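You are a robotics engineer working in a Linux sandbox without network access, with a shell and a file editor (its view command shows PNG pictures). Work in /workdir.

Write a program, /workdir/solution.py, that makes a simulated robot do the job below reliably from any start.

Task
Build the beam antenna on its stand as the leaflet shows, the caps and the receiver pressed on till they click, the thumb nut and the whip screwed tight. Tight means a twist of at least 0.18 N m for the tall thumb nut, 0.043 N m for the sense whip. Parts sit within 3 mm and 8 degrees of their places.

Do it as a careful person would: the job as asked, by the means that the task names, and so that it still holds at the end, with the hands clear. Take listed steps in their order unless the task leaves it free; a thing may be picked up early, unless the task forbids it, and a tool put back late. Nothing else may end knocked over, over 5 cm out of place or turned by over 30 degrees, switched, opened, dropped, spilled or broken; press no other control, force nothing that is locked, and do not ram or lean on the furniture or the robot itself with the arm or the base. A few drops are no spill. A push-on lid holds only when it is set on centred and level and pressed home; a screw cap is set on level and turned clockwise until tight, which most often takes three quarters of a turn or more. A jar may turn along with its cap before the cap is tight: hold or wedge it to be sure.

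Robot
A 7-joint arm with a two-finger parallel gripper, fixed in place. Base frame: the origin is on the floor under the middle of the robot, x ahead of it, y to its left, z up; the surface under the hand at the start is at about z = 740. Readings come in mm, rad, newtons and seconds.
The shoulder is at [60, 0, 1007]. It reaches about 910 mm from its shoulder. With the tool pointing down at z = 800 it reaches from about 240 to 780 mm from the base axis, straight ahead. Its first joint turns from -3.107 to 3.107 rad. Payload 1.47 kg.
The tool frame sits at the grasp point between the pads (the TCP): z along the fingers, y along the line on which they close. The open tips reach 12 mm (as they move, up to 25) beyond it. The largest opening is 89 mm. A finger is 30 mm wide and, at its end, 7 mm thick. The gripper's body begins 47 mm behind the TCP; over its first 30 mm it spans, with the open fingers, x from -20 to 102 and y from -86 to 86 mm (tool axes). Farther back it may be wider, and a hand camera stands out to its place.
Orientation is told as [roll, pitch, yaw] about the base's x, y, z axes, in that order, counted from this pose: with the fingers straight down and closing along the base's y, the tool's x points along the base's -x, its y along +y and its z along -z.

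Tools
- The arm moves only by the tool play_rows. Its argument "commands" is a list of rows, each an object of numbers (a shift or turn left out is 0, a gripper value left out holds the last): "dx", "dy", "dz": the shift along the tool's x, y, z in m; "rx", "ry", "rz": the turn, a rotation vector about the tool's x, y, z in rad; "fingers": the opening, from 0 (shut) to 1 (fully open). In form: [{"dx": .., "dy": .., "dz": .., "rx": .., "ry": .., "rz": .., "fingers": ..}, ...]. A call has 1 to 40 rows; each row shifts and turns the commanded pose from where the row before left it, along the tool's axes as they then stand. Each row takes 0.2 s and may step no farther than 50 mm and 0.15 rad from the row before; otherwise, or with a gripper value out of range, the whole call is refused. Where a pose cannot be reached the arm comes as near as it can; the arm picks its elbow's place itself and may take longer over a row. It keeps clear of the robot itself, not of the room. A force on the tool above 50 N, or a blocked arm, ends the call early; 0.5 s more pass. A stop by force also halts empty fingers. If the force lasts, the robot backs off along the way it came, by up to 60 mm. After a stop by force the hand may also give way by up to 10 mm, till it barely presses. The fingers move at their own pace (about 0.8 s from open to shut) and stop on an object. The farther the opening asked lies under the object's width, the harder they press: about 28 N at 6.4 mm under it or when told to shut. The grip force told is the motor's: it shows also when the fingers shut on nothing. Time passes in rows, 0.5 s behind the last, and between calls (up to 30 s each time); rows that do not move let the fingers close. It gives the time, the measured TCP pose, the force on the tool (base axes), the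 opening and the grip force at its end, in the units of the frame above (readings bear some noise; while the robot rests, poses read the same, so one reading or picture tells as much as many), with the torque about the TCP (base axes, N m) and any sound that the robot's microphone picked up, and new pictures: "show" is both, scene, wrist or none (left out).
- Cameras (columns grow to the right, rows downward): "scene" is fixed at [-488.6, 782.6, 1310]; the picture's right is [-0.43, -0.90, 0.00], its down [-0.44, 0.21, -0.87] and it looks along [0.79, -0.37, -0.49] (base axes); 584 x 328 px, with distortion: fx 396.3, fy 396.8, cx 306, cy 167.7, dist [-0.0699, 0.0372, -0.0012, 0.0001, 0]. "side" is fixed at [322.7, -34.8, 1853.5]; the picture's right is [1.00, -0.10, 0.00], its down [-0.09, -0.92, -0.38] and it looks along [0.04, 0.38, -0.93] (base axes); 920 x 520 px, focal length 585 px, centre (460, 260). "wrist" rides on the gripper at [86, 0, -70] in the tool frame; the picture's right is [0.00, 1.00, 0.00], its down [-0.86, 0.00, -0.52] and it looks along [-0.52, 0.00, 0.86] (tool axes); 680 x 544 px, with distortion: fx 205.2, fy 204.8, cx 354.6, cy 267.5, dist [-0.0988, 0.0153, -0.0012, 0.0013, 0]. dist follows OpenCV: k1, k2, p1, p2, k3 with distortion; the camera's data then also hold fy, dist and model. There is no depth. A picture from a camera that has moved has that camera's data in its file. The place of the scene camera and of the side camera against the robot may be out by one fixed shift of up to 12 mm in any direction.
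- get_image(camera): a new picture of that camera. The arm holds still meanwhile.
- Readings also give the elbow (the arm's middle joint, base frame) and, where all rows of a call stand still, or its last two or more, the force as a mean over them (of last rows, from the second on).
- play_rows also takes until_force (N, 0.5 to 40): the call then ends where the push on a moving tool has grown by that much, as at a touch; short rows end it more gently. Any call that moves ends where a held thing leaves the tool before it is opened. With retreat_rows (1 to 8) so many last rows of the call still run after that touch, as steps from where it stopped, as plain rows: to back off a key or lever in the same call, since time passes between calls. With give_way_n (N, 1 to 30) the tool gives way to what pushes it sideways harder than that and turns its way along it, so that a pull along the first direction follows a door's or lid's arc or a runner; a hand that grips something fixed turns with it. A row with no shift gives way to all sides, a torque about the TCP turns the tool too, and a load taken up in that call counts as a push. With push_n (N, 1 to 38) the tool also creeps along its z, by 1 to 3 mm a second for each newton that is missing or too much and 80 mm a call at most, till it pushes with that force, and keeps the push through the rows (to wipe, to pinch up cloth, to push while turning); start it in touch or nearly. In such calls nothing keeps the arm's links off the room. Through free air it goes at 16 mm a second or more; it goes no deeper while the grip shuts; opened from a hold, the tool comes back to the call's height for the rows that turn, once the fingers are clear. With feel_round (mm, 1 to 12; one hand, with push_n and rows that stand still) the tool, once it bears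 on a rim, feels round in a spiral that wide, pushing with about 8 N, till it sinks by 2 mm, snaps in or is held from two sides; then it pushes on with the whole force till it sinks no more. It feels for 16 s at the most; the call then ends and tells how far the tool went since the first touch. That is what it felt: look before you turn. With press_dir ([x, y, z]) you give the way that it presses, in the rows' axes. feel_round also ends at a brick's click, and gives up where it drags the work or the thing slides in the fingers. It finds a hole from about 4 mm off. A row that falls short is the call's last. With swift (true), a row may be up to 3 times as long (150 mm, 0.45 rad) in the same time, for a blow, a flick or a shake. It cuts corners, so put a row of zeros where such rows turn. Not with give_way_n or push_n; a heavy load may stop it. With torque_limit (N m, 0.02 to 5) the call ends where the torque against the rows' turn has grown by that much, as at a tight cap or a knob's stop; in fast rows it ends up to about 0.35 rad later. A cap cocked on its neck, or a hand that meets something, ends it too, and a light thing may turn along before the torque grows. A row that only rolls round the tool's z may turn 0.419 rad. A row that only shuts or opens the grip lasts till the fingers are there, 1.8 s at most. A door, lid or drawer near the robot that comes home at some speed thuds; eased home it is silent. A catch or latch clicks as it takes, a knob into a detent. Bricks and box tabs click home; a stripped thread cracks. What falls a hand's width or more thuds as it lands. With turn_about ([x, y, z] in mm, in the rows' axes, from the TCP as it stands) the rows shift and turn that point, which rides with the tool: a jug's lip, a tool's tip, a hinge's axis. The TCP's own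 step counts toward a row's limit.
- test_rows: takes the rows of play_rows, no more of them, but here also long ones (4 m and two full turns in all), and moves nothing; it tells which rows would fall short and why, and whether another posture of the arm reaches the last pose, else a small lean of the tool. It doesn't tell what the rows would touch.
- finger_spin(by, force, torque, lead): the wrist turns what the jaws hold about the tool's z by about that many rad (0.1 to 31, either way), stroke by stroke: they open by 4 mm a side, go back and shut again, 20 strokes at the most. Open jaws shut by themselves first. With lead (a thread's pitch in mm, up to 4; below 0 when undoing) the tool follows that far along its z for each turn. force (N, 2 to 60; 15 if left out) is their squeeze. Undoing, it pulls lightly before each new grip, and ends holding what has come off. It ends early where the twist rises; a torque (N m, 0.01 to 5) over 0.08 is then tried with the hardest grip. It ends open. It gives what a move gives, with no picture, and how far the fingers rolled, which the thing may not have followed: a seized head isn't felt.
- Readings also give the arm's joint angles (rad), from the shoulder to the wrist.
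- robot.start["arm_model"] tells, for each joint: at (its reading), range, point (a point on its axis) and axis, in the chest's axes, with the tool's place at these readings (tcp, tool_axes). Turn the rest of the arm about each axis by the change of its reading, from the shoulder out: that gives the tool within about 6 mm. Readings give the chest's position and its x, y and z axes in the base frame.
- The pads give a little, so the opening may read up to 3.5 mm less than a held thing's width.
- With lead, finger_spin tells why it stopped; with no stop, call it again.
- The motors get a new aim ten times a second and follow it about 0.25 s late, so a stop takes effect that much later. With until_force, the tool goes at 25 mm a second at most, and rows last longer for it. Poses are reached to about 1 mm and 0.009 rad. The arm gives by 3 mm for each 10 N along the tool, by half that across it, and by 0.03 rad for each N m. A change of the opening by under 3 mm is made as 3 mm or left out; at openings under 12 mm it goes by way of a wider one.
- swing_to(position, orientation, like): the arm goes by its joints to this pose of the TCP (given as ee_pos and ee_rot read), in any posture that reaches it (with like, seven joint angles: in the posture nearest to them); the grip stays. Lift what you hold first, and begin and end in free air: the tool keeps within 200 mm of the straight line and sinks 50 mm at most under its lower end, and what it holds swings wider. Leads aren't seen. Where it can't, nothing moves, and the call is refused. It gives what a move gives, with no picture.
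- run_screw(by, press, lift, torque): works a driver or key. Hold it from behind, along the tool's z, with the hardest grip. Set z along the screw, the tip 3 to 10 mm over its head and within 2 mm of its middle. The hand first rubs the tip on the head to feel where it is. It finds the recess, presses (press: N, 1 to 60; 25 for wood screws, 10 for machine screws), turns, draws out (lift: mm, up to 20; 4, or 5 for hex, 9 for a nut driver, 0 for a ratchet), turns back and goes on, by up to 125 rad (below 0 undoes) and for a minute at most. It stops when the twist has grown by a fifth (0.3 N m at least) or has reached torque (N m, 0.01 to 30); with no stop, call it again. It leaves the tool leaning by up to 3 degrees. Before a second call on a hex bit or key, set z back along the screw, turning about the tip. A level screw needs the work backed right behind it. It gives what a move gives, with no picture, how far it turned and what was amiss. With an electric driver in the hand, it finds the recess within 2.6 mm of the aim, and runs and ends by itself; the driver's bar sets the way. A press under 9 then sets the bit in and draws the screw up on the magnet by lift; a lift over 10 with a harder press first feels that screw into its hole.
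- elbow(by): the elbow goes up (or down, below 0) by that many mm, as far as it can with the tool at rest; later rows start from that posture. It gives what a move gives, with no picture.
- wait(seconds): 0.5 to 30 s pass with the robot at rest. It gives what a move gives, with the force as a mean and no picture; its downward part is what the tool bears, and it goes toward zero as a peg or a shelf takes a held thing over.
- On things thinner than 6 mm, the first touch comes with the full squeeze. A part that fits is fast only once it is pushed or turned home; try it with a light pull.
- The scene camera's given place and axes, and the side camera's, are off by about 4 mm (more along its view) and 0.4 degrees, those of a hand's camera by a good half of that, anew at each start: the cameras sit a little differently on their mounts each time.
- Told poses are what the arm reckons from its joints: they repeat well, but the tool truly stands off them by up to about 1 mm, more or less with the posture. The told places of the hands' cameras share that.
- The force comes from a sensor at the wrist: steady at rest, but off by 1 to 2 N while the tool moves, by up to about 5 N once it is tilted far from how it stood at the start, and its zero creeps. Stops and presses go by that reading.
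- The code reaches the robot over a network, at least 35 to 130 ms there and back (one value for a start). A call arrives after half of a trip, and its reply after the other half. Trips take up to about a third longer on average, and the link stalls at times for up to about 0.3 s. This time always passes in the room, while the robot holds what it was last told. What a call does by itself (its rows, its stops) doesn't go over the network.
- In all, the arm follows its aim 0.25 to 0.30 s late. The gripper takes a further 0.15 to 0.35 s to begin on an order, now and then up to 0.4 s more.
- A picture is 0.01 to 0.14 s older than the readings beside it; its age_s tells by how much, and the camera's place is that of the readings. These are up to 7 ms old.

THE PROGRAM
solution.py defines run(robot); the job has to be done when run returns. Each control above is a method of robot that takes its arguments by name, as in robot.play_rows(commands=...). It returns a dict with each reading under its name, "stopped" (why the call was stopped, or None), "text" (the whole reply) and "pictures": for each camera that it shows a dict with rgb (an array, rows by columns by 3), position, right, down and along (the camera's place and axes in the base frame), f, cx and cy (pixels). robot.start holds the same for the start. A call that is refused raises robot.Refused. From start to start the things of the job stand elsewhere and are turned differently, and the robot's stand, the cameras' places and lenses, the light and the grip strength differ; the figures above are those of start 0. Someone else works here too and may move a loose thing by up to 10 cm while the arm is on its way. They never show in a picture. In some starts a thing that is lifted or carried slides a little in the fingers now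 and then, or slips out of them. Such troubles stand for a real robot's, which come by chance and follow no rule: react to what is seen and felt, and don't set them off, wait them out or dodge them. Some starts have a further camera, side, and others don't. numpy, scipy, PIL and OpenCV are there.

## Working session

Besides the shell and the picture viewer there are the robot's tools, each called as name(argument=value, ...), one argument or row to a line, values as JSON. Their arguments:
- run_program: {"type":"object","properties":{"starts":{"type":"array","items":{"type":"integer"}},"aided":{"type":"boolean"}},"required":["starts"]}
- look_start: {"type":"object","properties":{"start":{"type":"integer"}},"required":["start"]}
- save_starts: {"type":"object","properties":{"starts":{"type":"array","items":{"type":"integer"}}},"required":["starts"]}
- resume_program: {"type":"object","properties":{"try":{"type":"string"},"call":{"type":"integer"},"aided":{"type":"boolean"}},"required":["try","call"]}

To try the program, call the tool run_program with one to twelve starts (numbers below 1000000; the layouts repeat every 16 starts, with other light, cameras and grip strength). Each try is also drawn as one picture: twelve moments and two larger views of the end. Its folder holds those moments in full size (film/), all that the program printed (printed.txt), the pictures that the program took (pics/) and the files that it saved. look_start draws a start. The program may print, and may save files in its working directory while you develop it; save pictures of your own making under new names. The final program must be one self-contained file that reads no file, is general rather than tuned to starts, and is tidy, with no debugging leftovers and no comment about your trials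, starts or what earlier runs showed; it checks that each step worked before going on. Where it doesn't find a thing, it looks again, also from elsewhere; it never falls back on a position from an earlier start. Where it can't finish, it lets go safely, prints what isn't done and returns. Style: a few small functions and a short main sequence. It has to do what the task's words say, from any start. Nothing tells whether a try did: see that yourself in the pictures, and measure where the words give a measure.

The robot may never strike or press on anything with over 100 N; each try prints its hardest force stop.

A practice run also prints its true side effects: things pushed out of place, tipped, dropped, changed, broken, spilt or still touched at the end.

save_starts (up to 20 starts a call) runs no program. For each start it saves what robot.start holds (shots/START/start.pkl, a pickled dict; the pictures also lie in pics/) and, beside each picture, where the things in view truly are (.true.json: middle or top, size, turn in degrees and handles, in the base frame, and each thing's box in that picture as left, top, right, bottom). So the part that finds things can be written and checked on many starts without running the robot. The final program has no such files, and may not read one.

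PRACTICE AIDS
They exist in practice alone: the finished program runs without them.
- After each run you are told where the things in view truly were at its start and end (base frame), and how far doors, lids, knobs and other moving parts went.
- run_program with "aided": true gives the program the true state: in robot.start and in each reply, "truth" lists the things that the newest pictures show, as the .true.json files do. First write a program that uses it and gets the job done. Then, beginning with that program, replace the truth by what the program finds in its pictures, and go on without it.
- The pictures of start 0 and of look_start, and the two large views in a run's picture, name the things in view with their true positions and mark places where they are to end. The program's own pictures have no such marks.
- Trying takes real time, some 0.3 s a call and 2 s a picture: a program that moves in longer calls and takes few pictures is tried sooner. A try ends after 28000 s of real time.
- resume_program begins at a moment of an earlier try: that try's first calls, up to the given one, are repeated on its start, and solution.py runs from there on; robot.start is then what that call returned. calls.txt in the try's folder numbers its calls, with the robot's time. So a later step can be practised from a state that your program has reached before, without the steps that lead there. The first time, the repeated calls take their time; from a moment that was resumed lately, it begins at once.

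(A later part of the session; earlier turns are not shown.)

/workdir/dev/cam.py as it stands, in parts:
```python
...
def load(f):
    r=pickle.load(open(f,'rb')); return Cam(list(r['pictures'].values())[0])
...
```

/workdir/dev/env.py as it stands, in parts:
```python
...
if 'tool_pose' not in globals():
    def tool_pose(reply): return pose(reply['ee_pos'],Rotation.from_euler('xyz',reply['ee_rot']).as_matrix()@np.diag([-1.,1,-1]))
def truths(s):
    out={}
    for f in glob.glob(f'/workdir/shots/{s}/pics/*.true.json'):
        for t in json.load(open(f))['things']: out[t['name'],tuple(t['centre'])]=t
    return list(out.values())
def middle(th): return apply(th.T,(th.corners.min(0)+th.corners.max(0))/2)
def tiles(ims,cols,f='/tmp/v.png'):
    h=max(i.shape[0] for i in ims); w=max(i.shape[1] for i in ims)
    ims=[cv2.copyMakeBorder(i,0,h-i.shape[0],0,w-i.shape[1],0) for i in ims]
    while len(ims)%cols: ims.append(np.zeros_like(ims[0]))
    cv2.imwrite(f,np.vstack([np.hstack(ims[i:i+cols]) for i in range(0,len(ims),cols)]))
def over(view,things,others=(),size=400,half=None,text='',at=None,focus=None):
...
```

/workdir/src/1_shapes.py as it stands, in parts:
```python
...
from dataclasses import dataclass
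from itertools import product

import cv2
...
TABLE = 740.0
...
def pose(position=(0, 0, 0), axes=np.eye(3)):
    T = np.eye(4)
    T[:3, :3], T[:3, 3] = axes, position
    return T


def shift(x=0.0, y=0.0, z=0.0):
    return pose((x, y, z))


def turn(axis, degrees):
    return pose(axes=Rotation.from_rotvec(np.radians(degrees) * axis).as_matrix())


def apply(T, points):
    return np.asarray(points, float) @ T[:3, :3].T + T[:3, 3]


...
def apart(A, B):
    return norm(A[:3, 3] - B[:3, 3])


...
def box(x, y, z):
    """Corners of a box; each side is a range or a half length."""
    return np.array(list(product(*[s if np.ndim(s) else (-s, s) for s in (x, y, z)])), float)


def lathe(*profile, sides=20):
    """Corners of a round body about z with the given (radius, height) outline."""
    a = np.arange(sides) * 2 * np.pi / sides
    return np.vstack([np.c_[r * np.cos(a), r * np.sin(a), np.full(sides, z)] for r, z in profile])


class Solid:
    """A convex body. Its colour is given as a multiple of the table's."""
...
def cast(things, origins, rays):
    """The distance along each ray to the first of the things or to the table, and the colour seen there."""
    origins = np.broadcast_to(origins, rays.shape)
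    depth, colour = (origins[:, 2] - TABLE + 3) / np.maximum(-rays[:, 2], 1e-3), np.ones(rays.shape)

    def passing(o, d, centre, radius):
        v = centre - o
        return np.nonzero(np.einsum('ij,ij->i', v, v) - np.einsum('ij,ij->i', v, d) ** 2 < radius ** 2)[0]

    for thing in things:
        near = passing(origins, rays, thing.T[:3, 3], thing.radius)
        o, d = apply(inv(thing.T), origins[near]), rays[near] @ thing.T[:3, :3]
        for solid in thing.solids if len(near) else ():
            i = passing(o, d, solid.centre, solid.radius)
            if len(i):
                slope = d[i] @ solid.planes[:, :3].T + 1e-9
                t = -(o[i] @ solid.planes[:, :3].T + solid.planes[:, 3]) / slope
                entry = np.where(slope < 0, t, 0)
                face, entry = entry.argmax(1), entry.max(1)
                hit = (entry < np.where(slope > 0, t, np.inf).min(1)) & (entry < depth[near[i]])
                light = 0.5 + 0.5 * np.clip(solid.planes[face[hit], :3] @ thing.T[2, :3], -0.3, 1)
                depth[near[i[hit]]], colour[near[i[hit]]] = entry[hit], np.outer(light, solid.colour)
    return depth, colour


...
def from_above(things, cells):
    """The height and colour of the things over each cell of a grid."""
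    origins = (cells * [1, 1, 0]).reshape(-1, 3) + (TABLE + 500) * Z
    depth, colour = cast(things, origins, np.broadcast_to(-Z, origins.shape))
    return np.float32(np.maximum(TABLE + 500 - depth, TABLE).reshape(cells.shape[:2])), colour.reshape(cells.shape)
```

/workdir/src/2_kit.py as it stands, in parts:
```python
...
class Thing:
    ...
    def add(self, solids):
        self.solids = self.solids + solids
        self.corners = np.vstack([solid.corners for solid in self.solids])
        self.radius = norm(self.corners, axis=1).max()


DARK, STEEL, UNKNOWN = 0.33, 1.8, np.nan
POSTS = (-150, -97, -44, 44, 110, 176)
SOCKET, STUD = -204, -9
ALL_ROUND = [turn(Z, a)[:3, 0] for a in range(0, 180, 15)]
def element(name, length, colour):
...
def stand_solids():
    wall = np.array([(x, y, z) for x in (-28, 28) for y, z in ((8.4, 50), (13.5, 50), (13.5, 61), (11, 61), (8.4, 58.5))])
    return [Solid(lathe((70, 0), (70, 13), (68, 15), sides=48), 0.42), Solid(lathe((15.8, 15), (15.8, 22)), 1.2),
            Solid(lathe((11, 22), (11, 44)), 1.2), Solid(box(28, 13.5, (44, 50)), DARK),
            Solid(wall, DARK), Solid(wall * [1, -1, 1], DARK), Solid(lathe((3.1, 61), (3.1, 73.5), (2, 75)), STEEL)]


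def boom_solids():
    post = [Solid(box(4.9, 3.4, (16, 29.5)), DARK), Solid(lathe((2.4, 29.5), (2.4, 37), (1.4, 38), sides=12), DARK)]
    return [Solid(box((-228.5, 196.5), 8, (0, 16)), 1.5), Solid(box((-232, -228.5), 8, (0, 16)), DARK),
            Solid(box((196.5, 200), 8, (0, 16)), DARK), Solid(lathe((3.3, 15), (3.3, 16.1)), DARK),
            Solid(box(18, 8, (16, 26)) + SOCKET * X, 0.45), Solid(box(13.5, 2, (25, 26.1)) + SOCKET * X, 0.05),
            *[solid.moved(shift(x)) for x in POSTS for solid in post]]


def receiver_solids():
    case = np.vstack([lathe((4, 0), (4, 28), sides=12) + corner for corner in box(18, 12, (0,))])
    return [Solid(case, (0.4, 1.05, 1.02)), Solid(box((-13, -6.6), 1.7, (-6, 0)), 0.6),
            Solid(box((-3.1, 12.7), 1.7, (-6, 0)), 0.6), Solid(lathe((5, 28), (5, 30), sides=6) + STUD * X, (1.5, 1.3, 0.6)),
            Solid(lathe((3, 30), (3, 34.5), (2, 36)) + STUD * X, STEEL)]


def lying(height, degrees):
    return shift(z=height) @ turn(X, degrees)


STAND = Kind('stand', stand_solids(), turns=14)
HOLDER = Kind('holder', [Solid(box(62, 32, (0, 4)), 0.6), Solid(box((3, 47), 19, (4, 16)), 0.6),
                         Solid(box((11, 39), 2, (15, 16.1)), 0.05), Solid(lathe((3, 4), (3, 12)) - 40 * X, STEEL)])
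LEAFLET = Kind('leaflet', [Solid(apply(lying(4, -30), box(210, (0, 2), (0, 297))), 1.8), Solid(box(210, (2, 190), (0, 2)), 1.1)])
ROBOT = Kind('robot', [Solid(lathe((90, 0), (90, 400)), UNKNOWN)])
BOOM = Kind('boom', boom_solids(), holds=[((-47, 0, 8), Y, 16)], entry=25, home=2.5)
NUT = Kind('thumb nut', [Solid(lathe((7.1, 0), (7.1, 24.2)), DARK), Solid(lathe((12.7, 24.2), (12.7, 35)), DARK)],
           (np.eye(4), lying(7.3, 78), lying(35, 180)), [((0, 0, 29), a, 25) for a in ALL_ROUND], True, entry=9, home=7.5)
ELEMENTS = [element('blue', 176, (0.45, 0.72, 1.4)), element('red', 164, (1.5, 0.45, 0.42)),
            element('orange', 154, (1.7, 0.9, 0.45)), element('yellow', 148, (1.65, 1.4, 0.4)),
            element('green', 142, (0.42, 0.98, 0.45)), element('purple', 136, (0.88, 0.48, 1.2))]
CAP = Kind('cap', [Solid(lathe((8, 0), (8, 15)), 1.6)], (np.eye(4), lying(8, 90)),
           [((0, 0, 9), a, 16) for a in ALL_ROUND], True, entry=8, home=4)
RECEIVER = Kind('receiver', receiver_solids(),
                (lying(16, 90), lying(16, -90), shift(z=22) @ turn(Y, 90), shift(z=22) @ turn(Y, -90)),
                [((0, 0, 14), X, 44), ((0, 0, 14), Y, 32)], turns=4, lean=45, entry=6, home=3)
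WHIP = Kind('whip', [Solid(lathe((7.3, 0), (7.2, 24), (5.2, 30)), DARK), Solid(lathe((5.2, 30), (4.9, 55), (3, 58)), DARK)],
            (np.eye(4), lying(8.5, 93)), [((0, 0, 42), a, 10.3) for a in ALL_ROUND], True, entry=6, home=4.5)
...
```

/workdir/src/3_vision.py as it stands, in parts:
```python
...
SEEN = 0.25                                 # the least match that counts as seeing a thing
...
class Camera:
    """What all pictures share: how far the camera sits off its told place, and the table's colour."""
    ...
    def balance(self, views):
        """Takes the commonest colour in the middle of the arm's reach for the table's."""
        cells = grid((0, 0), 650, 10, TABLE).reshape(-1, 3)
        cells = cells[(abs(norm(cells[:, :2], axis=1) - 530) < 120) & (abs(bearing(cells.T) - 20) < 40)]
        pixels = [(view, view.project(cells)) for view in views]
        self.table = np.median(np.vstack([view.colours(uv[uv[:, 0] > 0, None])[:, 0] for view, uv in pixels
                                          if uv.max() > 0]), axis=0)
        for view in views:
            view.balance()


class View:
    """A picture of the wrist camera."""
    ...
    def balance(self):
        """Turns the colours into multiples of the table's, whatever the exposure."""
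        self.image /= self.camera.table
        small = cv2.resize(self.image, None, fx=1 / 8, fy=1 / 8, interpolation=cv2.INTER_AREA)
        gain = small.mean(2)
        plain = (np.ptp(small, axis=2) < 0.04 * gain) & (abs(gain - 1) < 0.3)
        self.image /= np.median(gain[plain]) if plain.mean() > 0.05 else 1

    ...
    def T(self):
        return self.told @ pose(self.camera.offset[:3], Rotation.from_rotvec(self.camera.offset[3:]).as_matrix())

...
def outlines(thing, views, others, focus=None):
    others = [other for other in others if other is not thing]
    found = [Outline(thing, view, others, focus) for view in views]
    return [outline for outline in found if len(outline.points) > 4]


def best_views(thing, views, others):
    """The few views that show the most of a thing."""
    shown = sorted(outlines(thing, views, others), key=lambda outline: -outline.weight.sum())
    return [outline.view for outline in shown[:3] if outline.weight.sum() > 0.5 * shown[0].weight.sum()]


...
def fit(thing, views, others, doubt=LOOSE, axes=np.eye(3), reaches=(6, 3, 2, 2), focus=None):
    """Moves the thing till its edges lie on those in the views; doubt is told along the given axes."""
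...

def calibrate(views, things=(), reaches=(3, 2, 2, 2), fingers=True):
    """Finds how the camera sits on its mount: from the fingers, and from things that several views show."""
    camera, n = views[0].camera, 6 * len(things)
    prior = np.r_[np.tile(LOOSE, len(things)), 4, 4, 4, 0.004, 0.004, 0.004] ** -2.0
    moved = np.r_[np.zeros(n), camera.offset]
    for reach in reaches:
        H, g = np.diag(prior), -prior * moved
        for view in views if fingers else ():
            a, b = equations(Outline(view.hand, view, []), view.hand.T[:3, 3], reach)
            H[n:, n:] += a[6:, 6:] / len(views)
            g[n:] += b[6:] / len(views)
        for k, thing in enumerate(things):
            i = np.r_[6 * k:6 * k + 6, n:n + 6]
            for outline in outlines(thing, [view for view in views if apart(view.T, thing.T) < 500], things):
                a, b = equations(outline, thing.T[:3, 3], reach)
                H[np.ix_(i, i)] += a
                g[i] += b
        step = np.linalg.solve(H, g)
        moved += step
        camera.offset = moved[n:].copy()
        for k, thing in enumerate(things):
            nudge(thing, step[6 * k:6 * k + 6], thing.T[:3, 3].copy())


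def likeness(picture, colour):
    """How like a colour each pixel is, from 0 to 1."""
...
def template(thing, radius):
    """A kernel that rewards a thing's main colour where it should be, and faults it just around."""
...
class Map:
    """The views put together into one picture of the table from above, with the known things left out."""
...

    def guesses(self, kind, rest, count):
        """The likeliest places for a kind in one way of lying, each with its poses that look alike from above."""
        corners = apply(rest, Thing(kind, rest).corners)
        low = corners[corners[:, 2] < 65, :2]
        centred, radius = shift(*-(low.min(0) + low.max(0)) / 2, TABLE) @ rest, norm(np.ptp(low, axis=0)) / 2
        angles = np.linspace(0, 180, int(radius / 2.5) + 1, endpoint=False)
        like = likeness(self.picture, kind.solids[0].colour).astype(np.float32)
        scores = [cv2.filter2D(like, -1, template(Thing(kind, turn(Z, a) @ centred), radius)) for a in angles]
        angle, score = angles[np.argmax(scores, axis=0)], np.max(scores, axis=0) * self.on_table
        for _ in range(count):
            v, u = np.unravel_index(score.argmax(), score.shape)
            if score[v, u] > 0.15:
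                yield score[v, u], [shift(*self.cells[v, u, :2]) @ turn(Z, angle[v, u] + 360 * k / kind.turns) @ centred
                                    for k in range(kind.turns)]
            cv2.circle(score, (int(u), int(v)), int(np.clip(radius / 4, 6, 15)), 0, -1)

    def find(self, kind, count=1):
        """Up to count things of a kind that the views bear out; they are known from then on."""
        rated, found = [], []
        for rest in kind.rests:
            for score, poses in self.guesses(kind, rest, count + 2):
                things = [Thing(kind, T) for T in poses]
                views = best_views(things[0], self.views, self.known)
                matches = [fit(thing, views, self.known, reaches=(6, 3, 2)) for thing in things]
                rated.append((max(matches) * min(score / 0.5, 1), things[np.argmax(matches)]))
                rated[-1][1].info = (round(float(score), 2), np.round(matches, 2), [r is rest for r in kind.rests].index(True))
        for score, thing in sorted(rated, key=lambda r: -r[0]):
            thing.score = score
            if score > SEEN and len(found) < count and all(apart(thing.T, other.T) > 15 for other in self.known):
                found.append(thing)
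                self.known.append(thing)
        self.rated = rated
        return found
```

View /tmp/v.png

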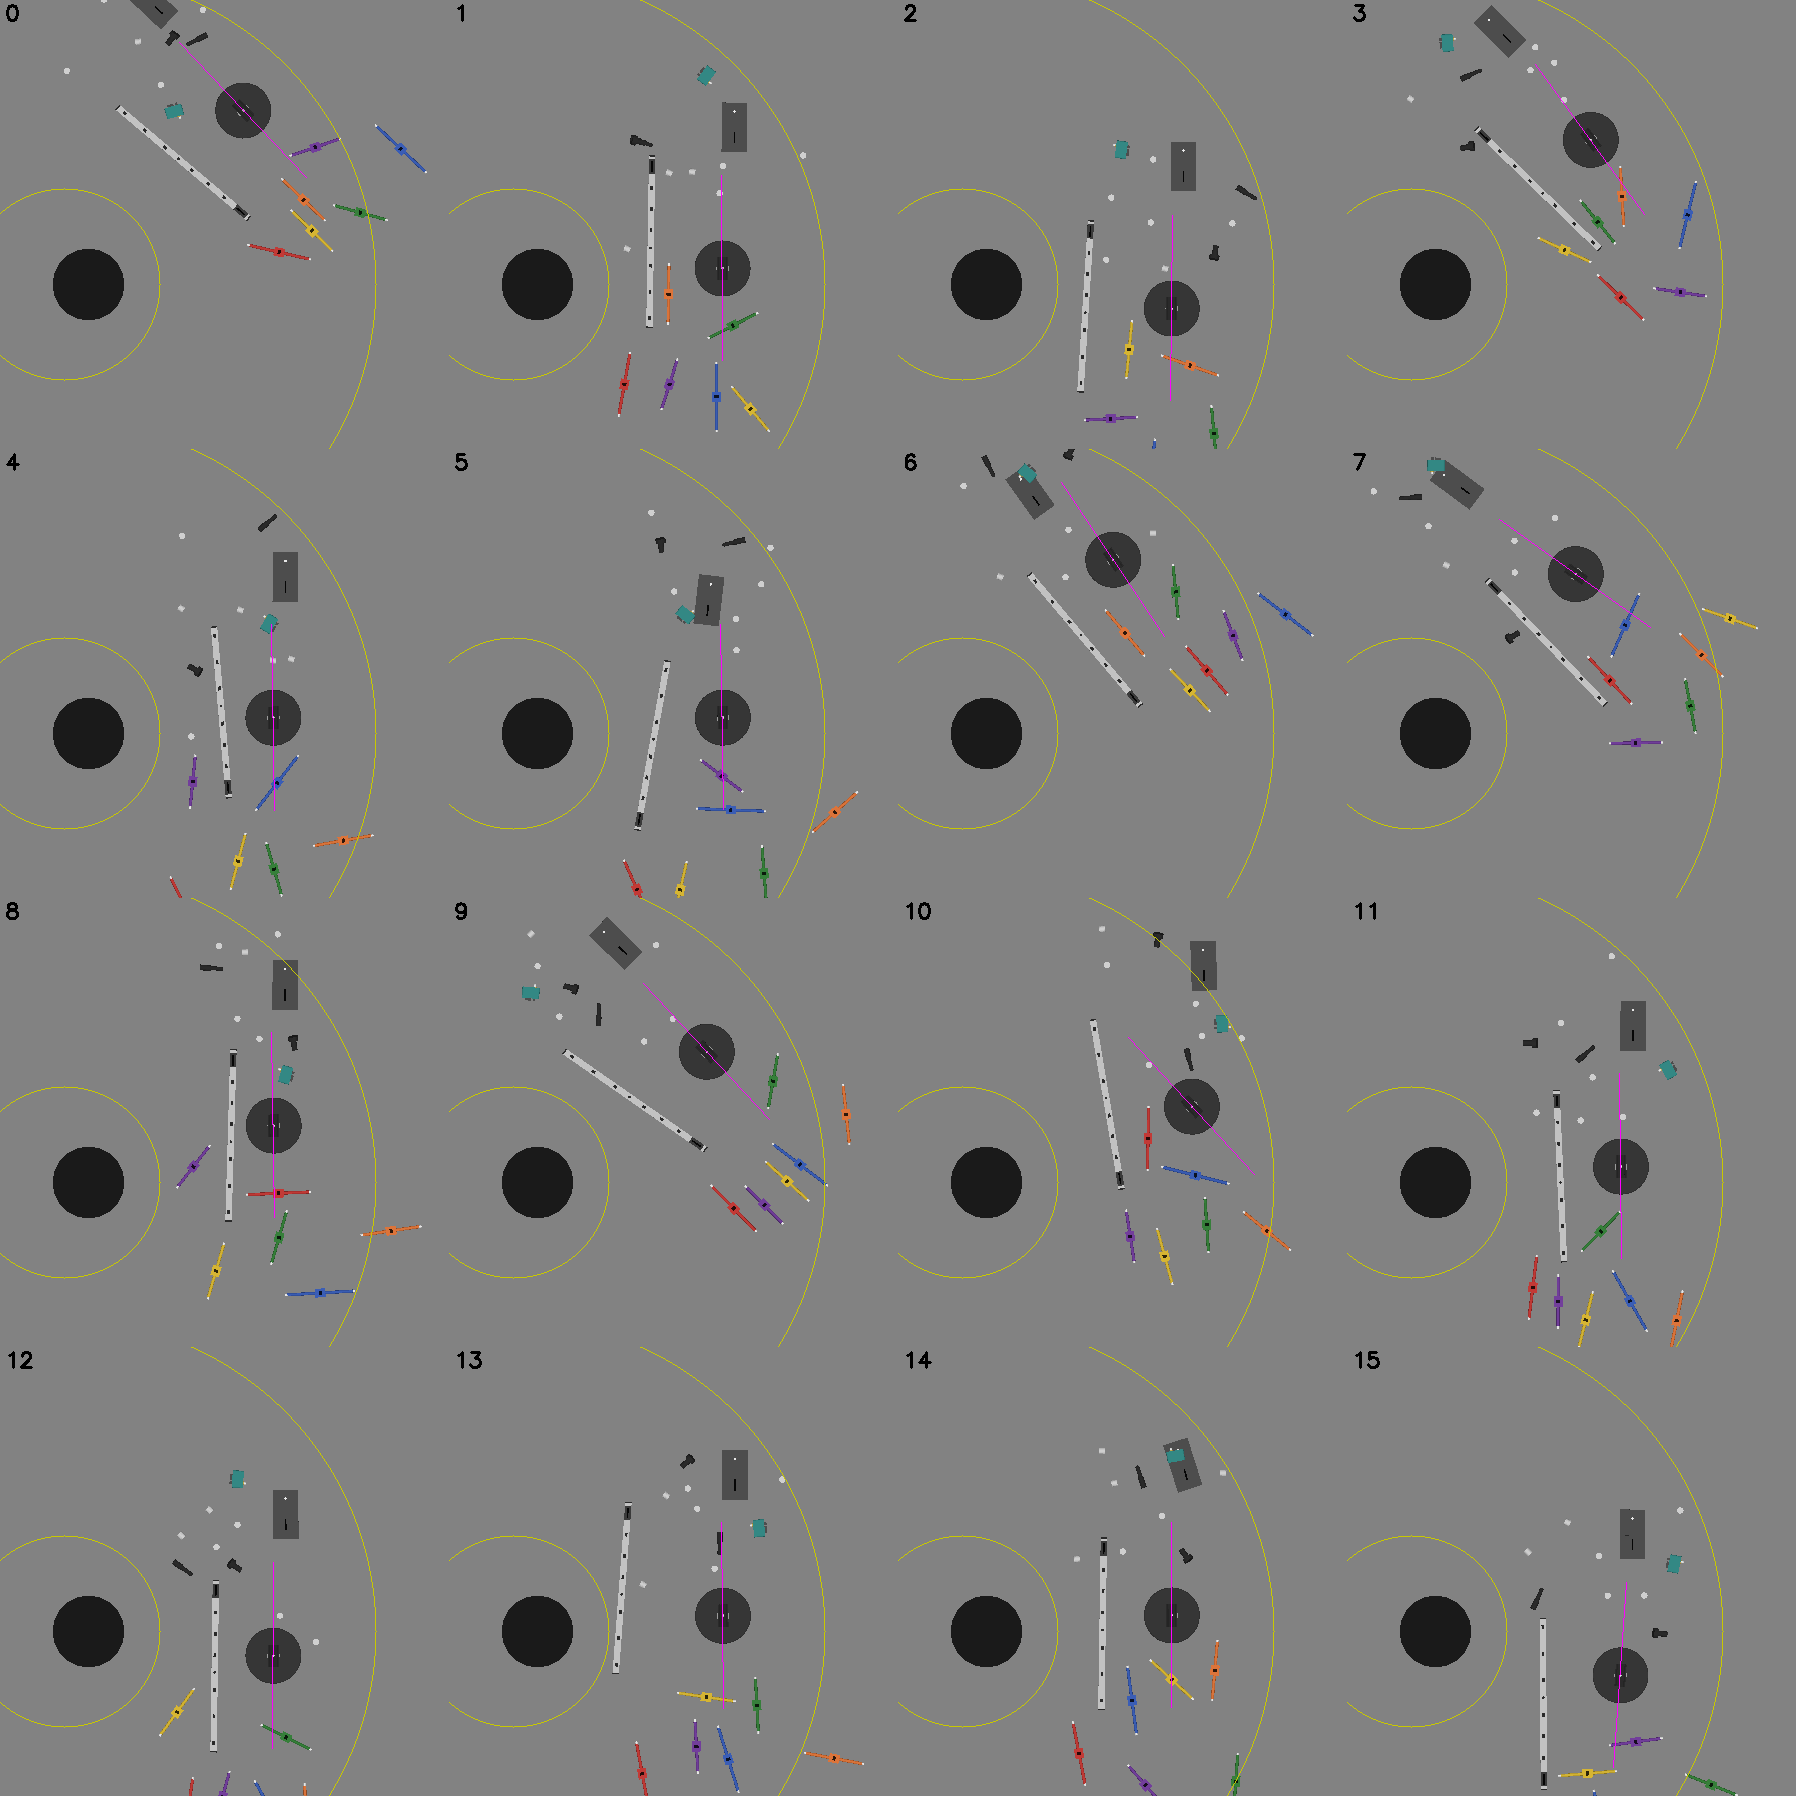

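View /workdir/start0/pics/000_scene.png

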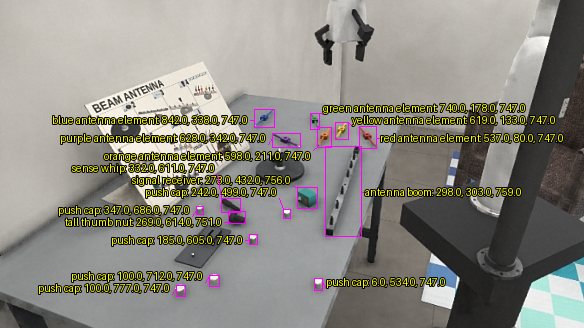

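View /workdir/start0/pics/000_side.png

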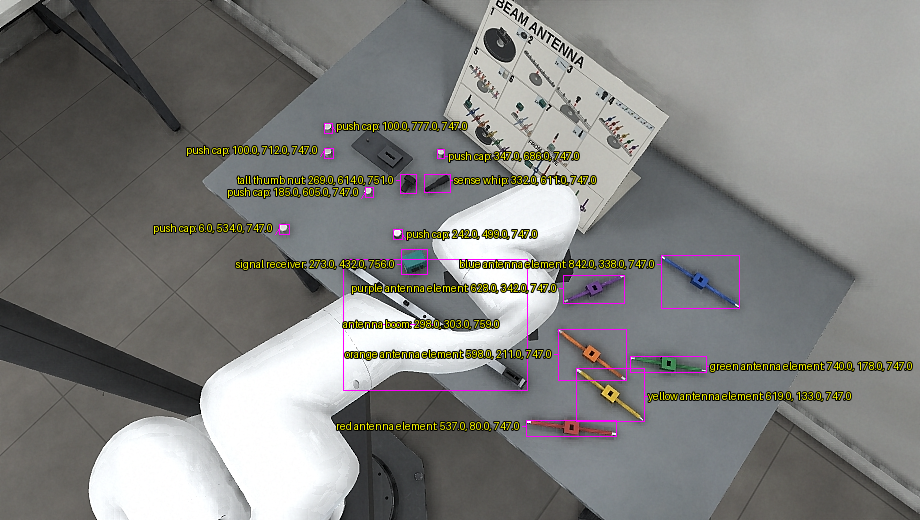

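```bash
cd /workdir && df -h . | tail -1 && ls runs/023_start1 && tail -12 runs/023_start1/calls.txt | cut -c1-260 && cat runs/023_start1/printed.txt | cut -c1-330 | tail -12; cat dev/e11.py dev/e12.py; python3 - <<'E'
import pickle
for s in range(16):
    d=pickle.load(open(f'data/survey{s}.pkl','rb'))[0]
    print(s,d['chest position'],d['ee_pos'],d['joint angles'],list(d['pictures']))
E
```

```text
/dev/vda        252G  2.2G   79G   3% /
calls.txt
film
film.png
in.pkl
in_sc.pkl
pics
pre.pkl
printed.txt
solution.py
sq.pkl
192 423.9 s get_image
193 426.6 s play_rows
194 426.8 s get_image
195 426.9 s get_image
196 432.6 s play_rows
197 432.7 s get_image
198 432.9 s get_image
199 433.0 s get_image
200 435.4 s play_rows
201 436.4 s play_rows
202 436.5 s get_image
203 436.7 s get_image
swing [400. 200. 950.] [-0.4  0.2 -0.5] [-0.0006 -0.0036 -0.0017] None [0.0, -0.8, -0.1] [1.005, -0.276, 0.068, 2.829, -1.716, 1.206, 0.977] 400.7
touch 72 12 406.5 [399.3, 200.2, 807.3] [1.36, -0.003, -1.745] F [0.1, -1.1, 0.5] T [0.03, 0.01, 0.14] o 71.6 0.1 ['stopped in row 9: the force on the tool changed by as much a']
touch 72 25 412.3 [400.0, 200.2, 789.6] [1.134, -0.002, -1.746] F [-0.5, -0.7, 1.6] T [0.04, 0.07, 0.07] o 71.9 0.1 ['stopped in row 12: the force on the tool changed by as much ']
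touch 30 25 419.5 [400.1, 200.2, 780.4] [1.133, -0.004, -1.745] F [0.1, -0.8, -0.3] T [0.07, -0.04, 0.12] o 30.1 0.0 ['stopped in row 14: the force on the tool changed by as much ']
swing [452.8 242.6 832.1] [-0.2 -0.   0.2] [0.0002 0.0013 0.0003] None [0.7, -0.6, -0.3] [0.948, 0.337, 0.058, 2.539, -1.904, 1.283, 1.309] 423.8
in 426.6 [500.9, 234.2, 821.7] [1.36, 0.0, -1.745] F [0.1, -0.9, -0.3] T [0.04, -0.05, 0.14] o 72.5 0.1 []
[500.94240006 234.1364519  821.6960644 ] [0.873, 0.414, -0.003, 2.452, -2.03, 1.229, 1.321]
squeeze 432.6 [500.5, 234.4, 821.5] [1.358, -0.002, -1.743] F [0.31, 1.12, -3.21] T [0.07, -0.03, 0.15] o 55.5 28.2 ['heard: snap']
   truth receiver [([523.0, 244.0, 831.0], -90.0, 0)]
   truth boom [([523.0, 56.0, 809.0], -90.0, 0)]
   truth receiver [([523.0, 244.0, 831.0], -90.0, 0)]
   truth boom [([523.0, 56.0, 809.0], -90.0, 0)]
def run(robot):
    a = Arm(robot); k = Kin(robot.start)
    R=tool(-EZ,u(-18+90)); g=np.r_[389.8,-250,740+3+25]
    grip(a,40); goto(a,k,g+[0,0,130],R); a.move(g+[0,0,15],R); a.move(g,R,step=5,until_force=5); brief('grip',grip(a,0))
    brief('lift',a.move(g+[0,0,120],R,step=20))
    R=tool(-EZ,u(0)); g=ST+176*u(-90)+[0,0,66+28]
    a.move(g+[0,0,54],R); a.move(g+[0,0,26],R)
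    brief('down',a.move(g-[0,0,3],R,step=3,until_force=3)); truth(a,'purple'); sync(a)
    grip(a,36); a.move(a.p+[0,0,70],R)
    R=tool(-EZ,u(30)); g=np.array([471,361,740+4+25])
    grip(a,36); goto(a,k,g+[0,0,130],R); a.move(g+[0,0,20],R)
    a.move(g,R,step=5,until_force=5); brief('grip',grip(a,0))
    brief('lift',a.move(g+[0,0,150],R,step=20))
    R=tool(-EZ,u(0)); g=ST+176*u(-90)+[0,0,80+29]
    a.move(g+[0,0,60],R); a.move(g+[0,0,14],R)
    brief('down',a.move(g-[0,0,3],R,step=3,until_force=3)); truth(a,'cap',g); sync(a)
    for i in range(14):
        a.move(a.p-[0,0,0.7],R); rep=a.rep; brief('press',rep)
        if 'snap' in rep['text']: break
    truth(a,'boom'); a.move(g,R); grip(a,30); a.move(a.p+[0,0,50],R); truth(a,'cap',g);truth(a,'boom')
def run(robot):
    a = Arm(robot); k = Kin(robot.start)
    R=tool(-EZ,u(0)); g=ST+176*u(-90)+[0,0,80+29]; a.R=a.mR
    for i in range(16):
        a.move(a.p+[-0.25,0.4,-0.7]); rep=a.rep; brief('press',rep)
    truth(a,'boom'); a.move(g,R); grip(a,30); a.move(a.p+[0,0,50],R); truth(a,'cap',g);truth(a,'boom')
0 [-0.0, 0.1, 1007.0] [435.8, 244.1, 1049.9] [0.592, -0.106, -0.014, 1.92, -0.002, 1.328, -2.564] ['scene', 'wrist', 'side']
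1 [0.1, 0.1, 1007.1] [438.4, -250.9, 1069.2] [-0.63, -0.086, 0.042, 1.843, 0.003, 1.384, 2.552] ['scene', 'wrist', 'side']
2 [0.1, -0.0, 1007.0] [341.8, 142.5, 1005.8] [1.004, -0.62, -0.429, 2.429, -0.253, 1.297, -2.424] ['scene', 'wrist', 'side']
3 [-0.2, -0.1, 1007.0] [461.0, 40.4, 992.7] [1.553, -0.787, -1.126, 2.164, -0.702, 1.429, -2.445] ['scene', 'wrist', 'side']
4 [0.0, -0.1, 1007.1] [432.0, 314.0, 993.1] [0.642, 0.042, 0.059, 1.916, -0.003, 1.183, -2.435] ['scene', 'wrist', 'side']
5 [-0.0, -0.1, 1007.0] [371.4, 122.0, 1078.0] [1.19, -0.621, -0.585, 2.168, -0.326, 1.515, -2.426] ['scene', 'wrist', 'side']
6 [0.1, -0.2, 1007.0] [146.1, 376.8, 1092.4] [1.346, -0.307, 0.002, 1.995, 0.0, 1.454, -1.796] ['scene', 'wrist', 'side']
7 [0.0, 0.0, 1006.9] [393.5, 243.8, 1080.7] [0.766, -0.223, -0.119, 1.95, -0.026, 1.414, -2.487] ['scene', 'wrist', 'side']
8 [0.1, 0.0, 1007.0] [391.8, -11.4, 1054.0] [0.923, -0.709, -0.684, 2.239, -0.426, 1.496, -2.738] ['scene', 'wrist', 'side']
9 [0.1, 0.1, 1006.9] [459.1, -59.7, 1032.9] [-1.641, -0.813, 1.073, 2.063, 0.693, 1.552, 2.384] ['scene', 'wrist', 'side']
10 [0.0, -0.1, 1007.1] [438.3, 143.2, 1014.2] [1.656, -0.597, -1.047, 2.131, -0.518, 1.367, -2.33] ['scene', 'wrist', 'side']
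11 [0.2, 0.1, 1006.9] [466.7, -214.2, 1062.4] [-0.482, -0.068, -0.002, 1.843, 0.0, 1.367, 2.658] ['scene', 'wrist', 'side']
12 [0.0, -0.1, 1007.0] [451.5, -102.4, 1000.8] [-1.745, -0.829, 1.122, 2.136, 0.73, 1.478, 2.265] ['scene', 'wrist', 'side']
13 [0.1, -0.2, 1006.8] [460.8, -48.7, 1068.0] [-1.634, -0.794, 1.035, 1.967, 0.661, 1.635, 2.426] ['scene', 'wrist', 'side']
14 [-0.0, -0.1, 1006.9] [450.4, 128.2, 987.4] [1.672, -0.606, -1.129, 2.169, -0.562, 1.306, -2.353] ['scene', 'wrist', 'side']
15 [-0.1, -0.0, 1007.1] [405.5, 223.3, 1041.3] [0.929, -0.243, -0.316, 2.068, -0.079, 1.306, -2.499] ['scene', 'wrist', 'side']
```

```bash
cd /workdir && python3 - <<'E'
import re
def sub(f,a,b,n=1):
    t=open(f).read(); assert t.count(a)>=1,(f,a); open(f,'w').write(t.replace(a,b))
f='src/1_shapes.py'
sub(f,"light = 0.5 + 0.5 * np.clip(","light = 0.42 + 0.58 * np.clip(")
sub(f,"from itertools import product\n","from functools import lru_cache\nfrom itertools import product\n")
sub(f,"def apply(T, points):",'''def tool_pose(reply):
    return pose(reply['ee_pos'], Rotation.from_euler('xyz', reply['ee_rot']).as_matrix() * [-1, 1, -1])


def apply(T, points):''')
f='src/2_kit.py'
sub(f,"""        self.radius = norm(self.corners, axis=1).max()
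""","""        self.radius = norm(self.corners, axis=1).max()

    def overlaps(self, other):
        middles = apply(inv(self.T) @ other.T, [solid.centre for solid in other.solids])
        return any(((middles @ s.planes[:, :3].T + s.planes[:, 3]).max(1) < 2).any() for s in self.solids)
""")
sub(f,"DARK, STEEL, UNKNOWN = 0.33, 1.8, np.nan","DARK, STEEL, UNKNOWN = 0.36, 1.6, np.nan")
sub(f,"sides=48), 0.42), Solid(lathe((15.8, 15), (15.8, 22)), 1.2)","sides=48), 0.48), Solid(lathe((15.8, 15), (15.8, 22)), 0.9)")
sub(f,"Solid(lathe((11, 22), (11, 44)), 1.2)","Solid(lathe((11, 22), (11, 44)), 0.9)")
sub(f,"(0, 16)), 1.5), Solid(box((-232","(0, 16)), 1.6), Solid(box((-232")
sub(f,"SOCKET * X, 0.05)","SOCKET * X, 0.16)")
sub(f,"(15, 16.1)), 0.05)","(15, 16.1)), 0.16)")
sub(f,"Solid(case, (0.4, 1.05, 1.02)), Solid(box((-13, -6.6), 1.7, (-6, 0)), 0.6)","Solid(case, (0.51, 1.06, 1.04)), Solid(box((-13, -6.6), 1.7, (-6, 0)), DARK)")
sub(f,"Solid(box((-3.1, 12.7), 1.7, (-6, 0)), 0.6)","Solid(box((-3.1, 12.7), 1.7, (-6, 0)), DARK)")
sub(f,"turns=14)","turns=13)")
sub(f,"[Solid(apply(lying(4, -30), box(210, (0, 2), (0, 297))), 1.8), Solid(box(210, (2, 190), (0, 2)), 1.1)])",
      "[Solid(box(210, (2, 190), (0, 2)), 1.6), Solid(apply(lying(4, -30), box(210, (0, 2), (0, 297))), 2.2)])")
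sub(f,"""(0.45, 0.72, 1.4)), element('red', 164, (1.5, 0.45, 0.42)),
            element('orange', 154, (1.7, 0.9, 0.45)), element('yellow', 148, (1.65, 1.4, 0.4)),
            element('green', 142, (0.42, 0.98, 0.45)), element('purple', 136, (0.88, 0.48, 1.2))]""",
"""(0.55, 0.78, 1.3)), element('red', 164, (1.42, 0.64, 0.6)),
            element('orange', 154, (1.58, 0.89, 0.45)), element('yellow', 148, (1.63, 1.38, 0.56)),
            element('green', 142, (0.55, 1.04, 0.66)), element('purple', 136, (1.01, 0.66, 1.19))]""")
sub(f,"(8, 15)), 1.6)]","(8, 15)), 1.65)]")
f='src/3_vision.py'
sub(f,"def calibrate(views, things=(), reaches=(3, 2, 2, 2), fingers=True):","def calibrate(views, things=(), reaches=(3, 2, 2, 2)):")
sub(f,"for view in views if fingers else ():","for view in views:")
t=open(f).read()
t=t[:t.index("    def guesses(self")]+'''    def guesses(self, kind, rest, count):
        """The likeliest places for a kind in one way of lying, each with its poses that look alike from above."""
        corners = apply(rest, Thing(kind, rest).corners)
        low = corners[corners[:, 2] < 65, :2]
        centred, radius = shift(*-(low.min(0) + low.max(0)) / 2, TABLE) @ rest, norm(np.ptp(low, axis=0)) / 2
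        angles = np.linspace(0, 180, int(radius / 2.5) + 1, endpoint=False)
        like = likeness(self.picture, kind.solids[0].colour).astype(np.float32)
        scores = [cv2.filter2D(like, -1, template(Thing(kind, turn(Z, a) @ centred), radius)) for a in angles]
        angle, score = angles[np.argmax(scores, axis=0)], np.max(scores, axis=0) * self.on_table
        for _ in range(count):
            v, u = np.unravel_index(score.argmax(), score.shape)
            if score[v, u] > 0.15:
                support = from_above(self.known, self.cells[None, None, v, u])[0].item() - TABLE
                place = shift(*self.cells[v, u, :2], support if support < 17 else 0)
                yield score[v, u], [place @ turn(Z, angle[v, u] + 360 * k / kind.turns) @ centred for k in range(kind.turns)]
            cv2.circle(score, (int(u), int(v)), int(np.clip(radius / 4, 6, 15)), 0, -1)

    def candidates(self, kind, count):
        """Things of a kind fitted at the likeliest places, each with a rating. Upright is the likelier way to rest."""
        for way, rest in enumerate(kind.rests):
            for score, poses in self.guesses(kind, rest, count):
                things = [Thing(kind, T) for T in poses]
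                views = best_views(things[0], self.views, self.known)
                matches = [fit(thing, views, self.known, reaches=(6, 3, 2)) for thing in things]
                yield max(matches) * min(score / 0.5, 1) * (0.8 if kind is CAP and way else 1), things[np.argmax(matches)]

    def find(self, kinds):
        """One thing for each entry of the list, as far as the views bear them out."""
        rated = [entry for kind in dict.fromkeys(kinds) for entry in self.candidates(kind, kinds.count(kind) + 2)]
        wanted, found = list(kinds), []
        for rating, thing in sorted(rated, key=lambda entry: -entry[0]):
            if rating > SEEN and thing.kind in wanted and not any(other.overlaps(thing) for other in self.known + found):
                wanted.remove(thing.kind)
                found.append(thing)
        return found
'''
open(f,'w').write(t)
E
cat > dev/t_find.py <<'E'
exec(open('/workdir/dev/env.py').read())
_c=Map.candidates
def cands(self,kind,count):
    for r,t in _c(self,kind,count):
        t.score=r; self.__dict__.setdefault('rated',[]).append(t); yield r,t
Map.candidates=cands
for s in map(int,sys.argv[1:]):
    d=pickle.load(open(f'/workdir/data/survey{s}.pkl','rb'))[1:]
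    t0=time.time(); cam=Camera(); views=[View(cam,r) for r in d]; cam.balance(views)
    calibrate(views,reaches=(12,8,4,2)); o1=cam.offset*[1,1,1,100,100,100]
    tr=truths(s); known=[]; out=[]
    for group in ([STAND,BOOM,HOLDER,LEAFLET],[*ELEMENTS,RECEIVER,*[CAP]*6,NUT,WHIP]):
        m=Map(views,(400,100),800,known); found=m.find(group)
        for kind in dict.fromkeys(group):
            f=[t for t in found if t.kind is kind]; key=kind.name.split()[0]
            e=[min([norm((middle(th)-x['centre'])[:2]) for x in tr if key in x['name']],default=-1) for th in f]
            nx=[t.score for t in m.rated if t.kind is kind and not any(o.overlaps(t) or apart(o.T,t.T)<30 for o in found+known)]
            out.append(f"{key[:3]}:"+(f"{min(t.score for t in f)*100:.0f}" if f else 'X')+f"/{max(nx,default=0)*100:.0f}"+(f"!{max(e):.0f}" if e and max(e)>4 else '')+(f"(n{len(f)},l{sum(t.T[2,2]<.9 for t in f)})" if kind is CAP else ''))
        known=known+found
    calibrate(views,[k for k in known if k.kind not in (LEAFLET,RECEIVER)])
    print(f'{s:2d}',' '.join(out),f'{time.time()-t0:.0f}s');# print('   ',o1,cam.offset*[1,1,1,100,100,100])
    pickle.dump([(k.kind.name,k.T) for k in known],open(f'/workdir/data/found{s}.pkl','wb')); pickle.dump(cam.offset,open(f'/workdir/data/offset{s}.pkl','wb'))
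    tiles([over(min(views,key=lambda v:apart(v.T,k.T@shift(0,0,0))+(1e3 if not outlines(k,[v],known) else 0)),[k],known,330,text=k.kind.name) for k in known],7,f'/tmp/f{s}.png')
E
cat > /tmp/all.sh <<'E'
cd /workdir; (python3 dev/t_find.py 0 2 4 6 8 10 12 14 > /tmp/a.txt &  python3 dev/t_find.py 1 3 5 7 9 11 13 15 > /tmp/b.txt; wait); sort -n /tmp/a.txt /tmp/b.txt
E
bash /tmp/all.sh
```

```text
 0 sta:56/12 boo:76/0 hol:66/16 lea:X/0 blu:X/10 red:74/0 ora:76/0 yel:82/0 gre:73/0 pur:62/0 rec:60/7 cap:57/18(n6,l0) thu:66/1 whi:79/35 21s
 1 sta:62/0 boo:58/0 hol:51/11 lea:X/3 blu:70/0 red:68/0 ora:69/0 yel:72/0 gre:68/0 pur:60/0 rec:50/6 cap:76/26(n6,l0) thu:44/0!7 whi:83/12 24s
 2 sta:58/11 boo:43/0 hol:59/0 lea:X/6 blu:80/0 red:75/0 ora:70/0 yel:74/0 gre:65/5 pur:64/0 rec:55/4 cap:74/19(n6,l0) thu:61/16 whi:83/23 28s
 3 sta:51/0 boo:57/0 hol:62/0 lea:X/1 blu:69/0 red:74/0 ora:70/0 yel:77/0 gre:66/0 pur:59/0 rec:48/6 cap:65/15(n6,l0) thu:71/10 whi:85/40 23s
 4 sta:56/12 boo:71/0 hol:63/18 lea:X/3 blu:66/0 red:68/0 ora:65/0 yel:73/9 gre:64/6 pur:47/0 rec:56/2 cap:75/18(n6,l0) thu:44/0!6 whi:70/22 33s
 5 sta:66/9 boo:83/0 hol:51/14 lea:X/0 blu:73/0 red:80/0 ora:58/0 yel:81/0 gre:66/5 pur:70/0 rec:54/6 cap:77/22(n6,l0) thu:64/0 whi:76/20 24s
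 6 sta:55/6 boo:81/0 hol:56/2 lea:X/0 blu:63/0 red:78/0 ora:77/0 yel:85/0 gre:67/0 pur:74/0 rec:37/8 cap:68/11(n6,l0) thu:75/13 whi:82/35 31s
 7 sta:53/1 boo:78/0 hol:67/11 lea:X/11 blu:78/0 red:78/0 ora:77/0 yel:70/5 gre:73/6 pur:66/5 rec:47/10!5 cap:79/17(n6,l0) thu:80/11 whi:84/19 26s
 8 sta:27/15 boo:73/0 hol:68/19 lea:X/3 blu:74/0 red:77/0 ora:69/7 yel:82/0 gre:70/0 pur:62/1 rec:66/0 cap:80/20(n5,l0) thu:73/13 whi:81/17 23s
 9 sta:58/0 boo:77/0 hol:59/0 lea:X/1 blu:75/0 red:79/0 ora:71/6 yel:74/6 gre:69/0 pur:73/0 rec:60/5 cap:84/23(n6,l0) thu:66/0 whi:86/30 29s
10 sta:54/13 boo:84/0 hol:56/7 lea:X/-0 blu:74/0 red:75/0 ora:74/0 yel:82/0 gre:72/0 pur:66/0 rec:67/7 cap:70/12(n6,l0) thu:78/10 whi:84/18 24s
11 sta:62/10 boo:77/0 hol:59/17 lea:X/1 blu:72/0 red:73/0 ora:73/0 yel:81/0 gre:72/0 pur:69/0 rec:56/6 cap:81/17(n6,l0) thu:82/21 whi:88/19 26s
12 sta:28/0 boo:80/0 hol:52/0 lea:X/3 blu:71/0 red:74/0 ora:74/0 yel:74/0 gre:61/6 pur:77/6 rec:65/5 cap:82/18(n6,l0) thu:74/12 whi:90/44 27s
13 sta:55/7 boo:54/0 hol:64/16 lea:X/1 blu:65/0 red:73/0 ora:61/0 yel:70/0 gre:63/6 pur:67/0 rec:54/5 cap:73/8(n6,l0) thu:55/0 whi:80/23 33s
14 sta:63/5 boo:63/0 hol:34/13 lea:X/1 blu:66/0 red:70/0 ora:72/0 yel:70/0 gre:54/6 pur:63/3 rec:40/5 cap:59/23(n6,l0) thu:64/16 whi:79/31 31s
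15 sta:59/12 boo:73/0 hol:55/0 lea:X/2 blu:78/0 red:81/0 ora:73/0 yel:79/0 gre:51/0 pur:69/4 rec:60/5 cap:83/25(n6,l0) thu:51/21 whi:79/28 35s
```

```bash
cd /workdir && cat > /tmp/m.py <<'E'
exec(open('/workdir/dev/env.py').read())
ims=[]
for s in (0,1,8,12):
    d=pickle.load(open(f'/workdir/data/survey{s}.pkl','rb'))[1:]
    cam=Camera(); views=[View(cam,r) for r in d]; cam.balance(views); cam.offset=pickle.load(open(f'data/offset{s}.pkl','rb'))
    m=Map(views,(400,100),800,[])
    im=(np.clip(m.picture[::-1,:,::-1]*110,0,255)*(0.6+0.4*m.on_table[::-1,:,None])).astype(np.uint8)
    ims.append(im)
    k=pickle.load(open(f'/workdir/data/found{s}.pkl','rb')); st=[T for n,T in k if n=='stand'][0]
    v=min(views,key=lambda v:apart(v.T,st)); ims.append(np.clip(v.image[:533,70:603,::-1]*110,0,255).astype(np.uint8))
tiles(ims,4)
E
python3 /tmp/m.py
```

```text
(no output)
```

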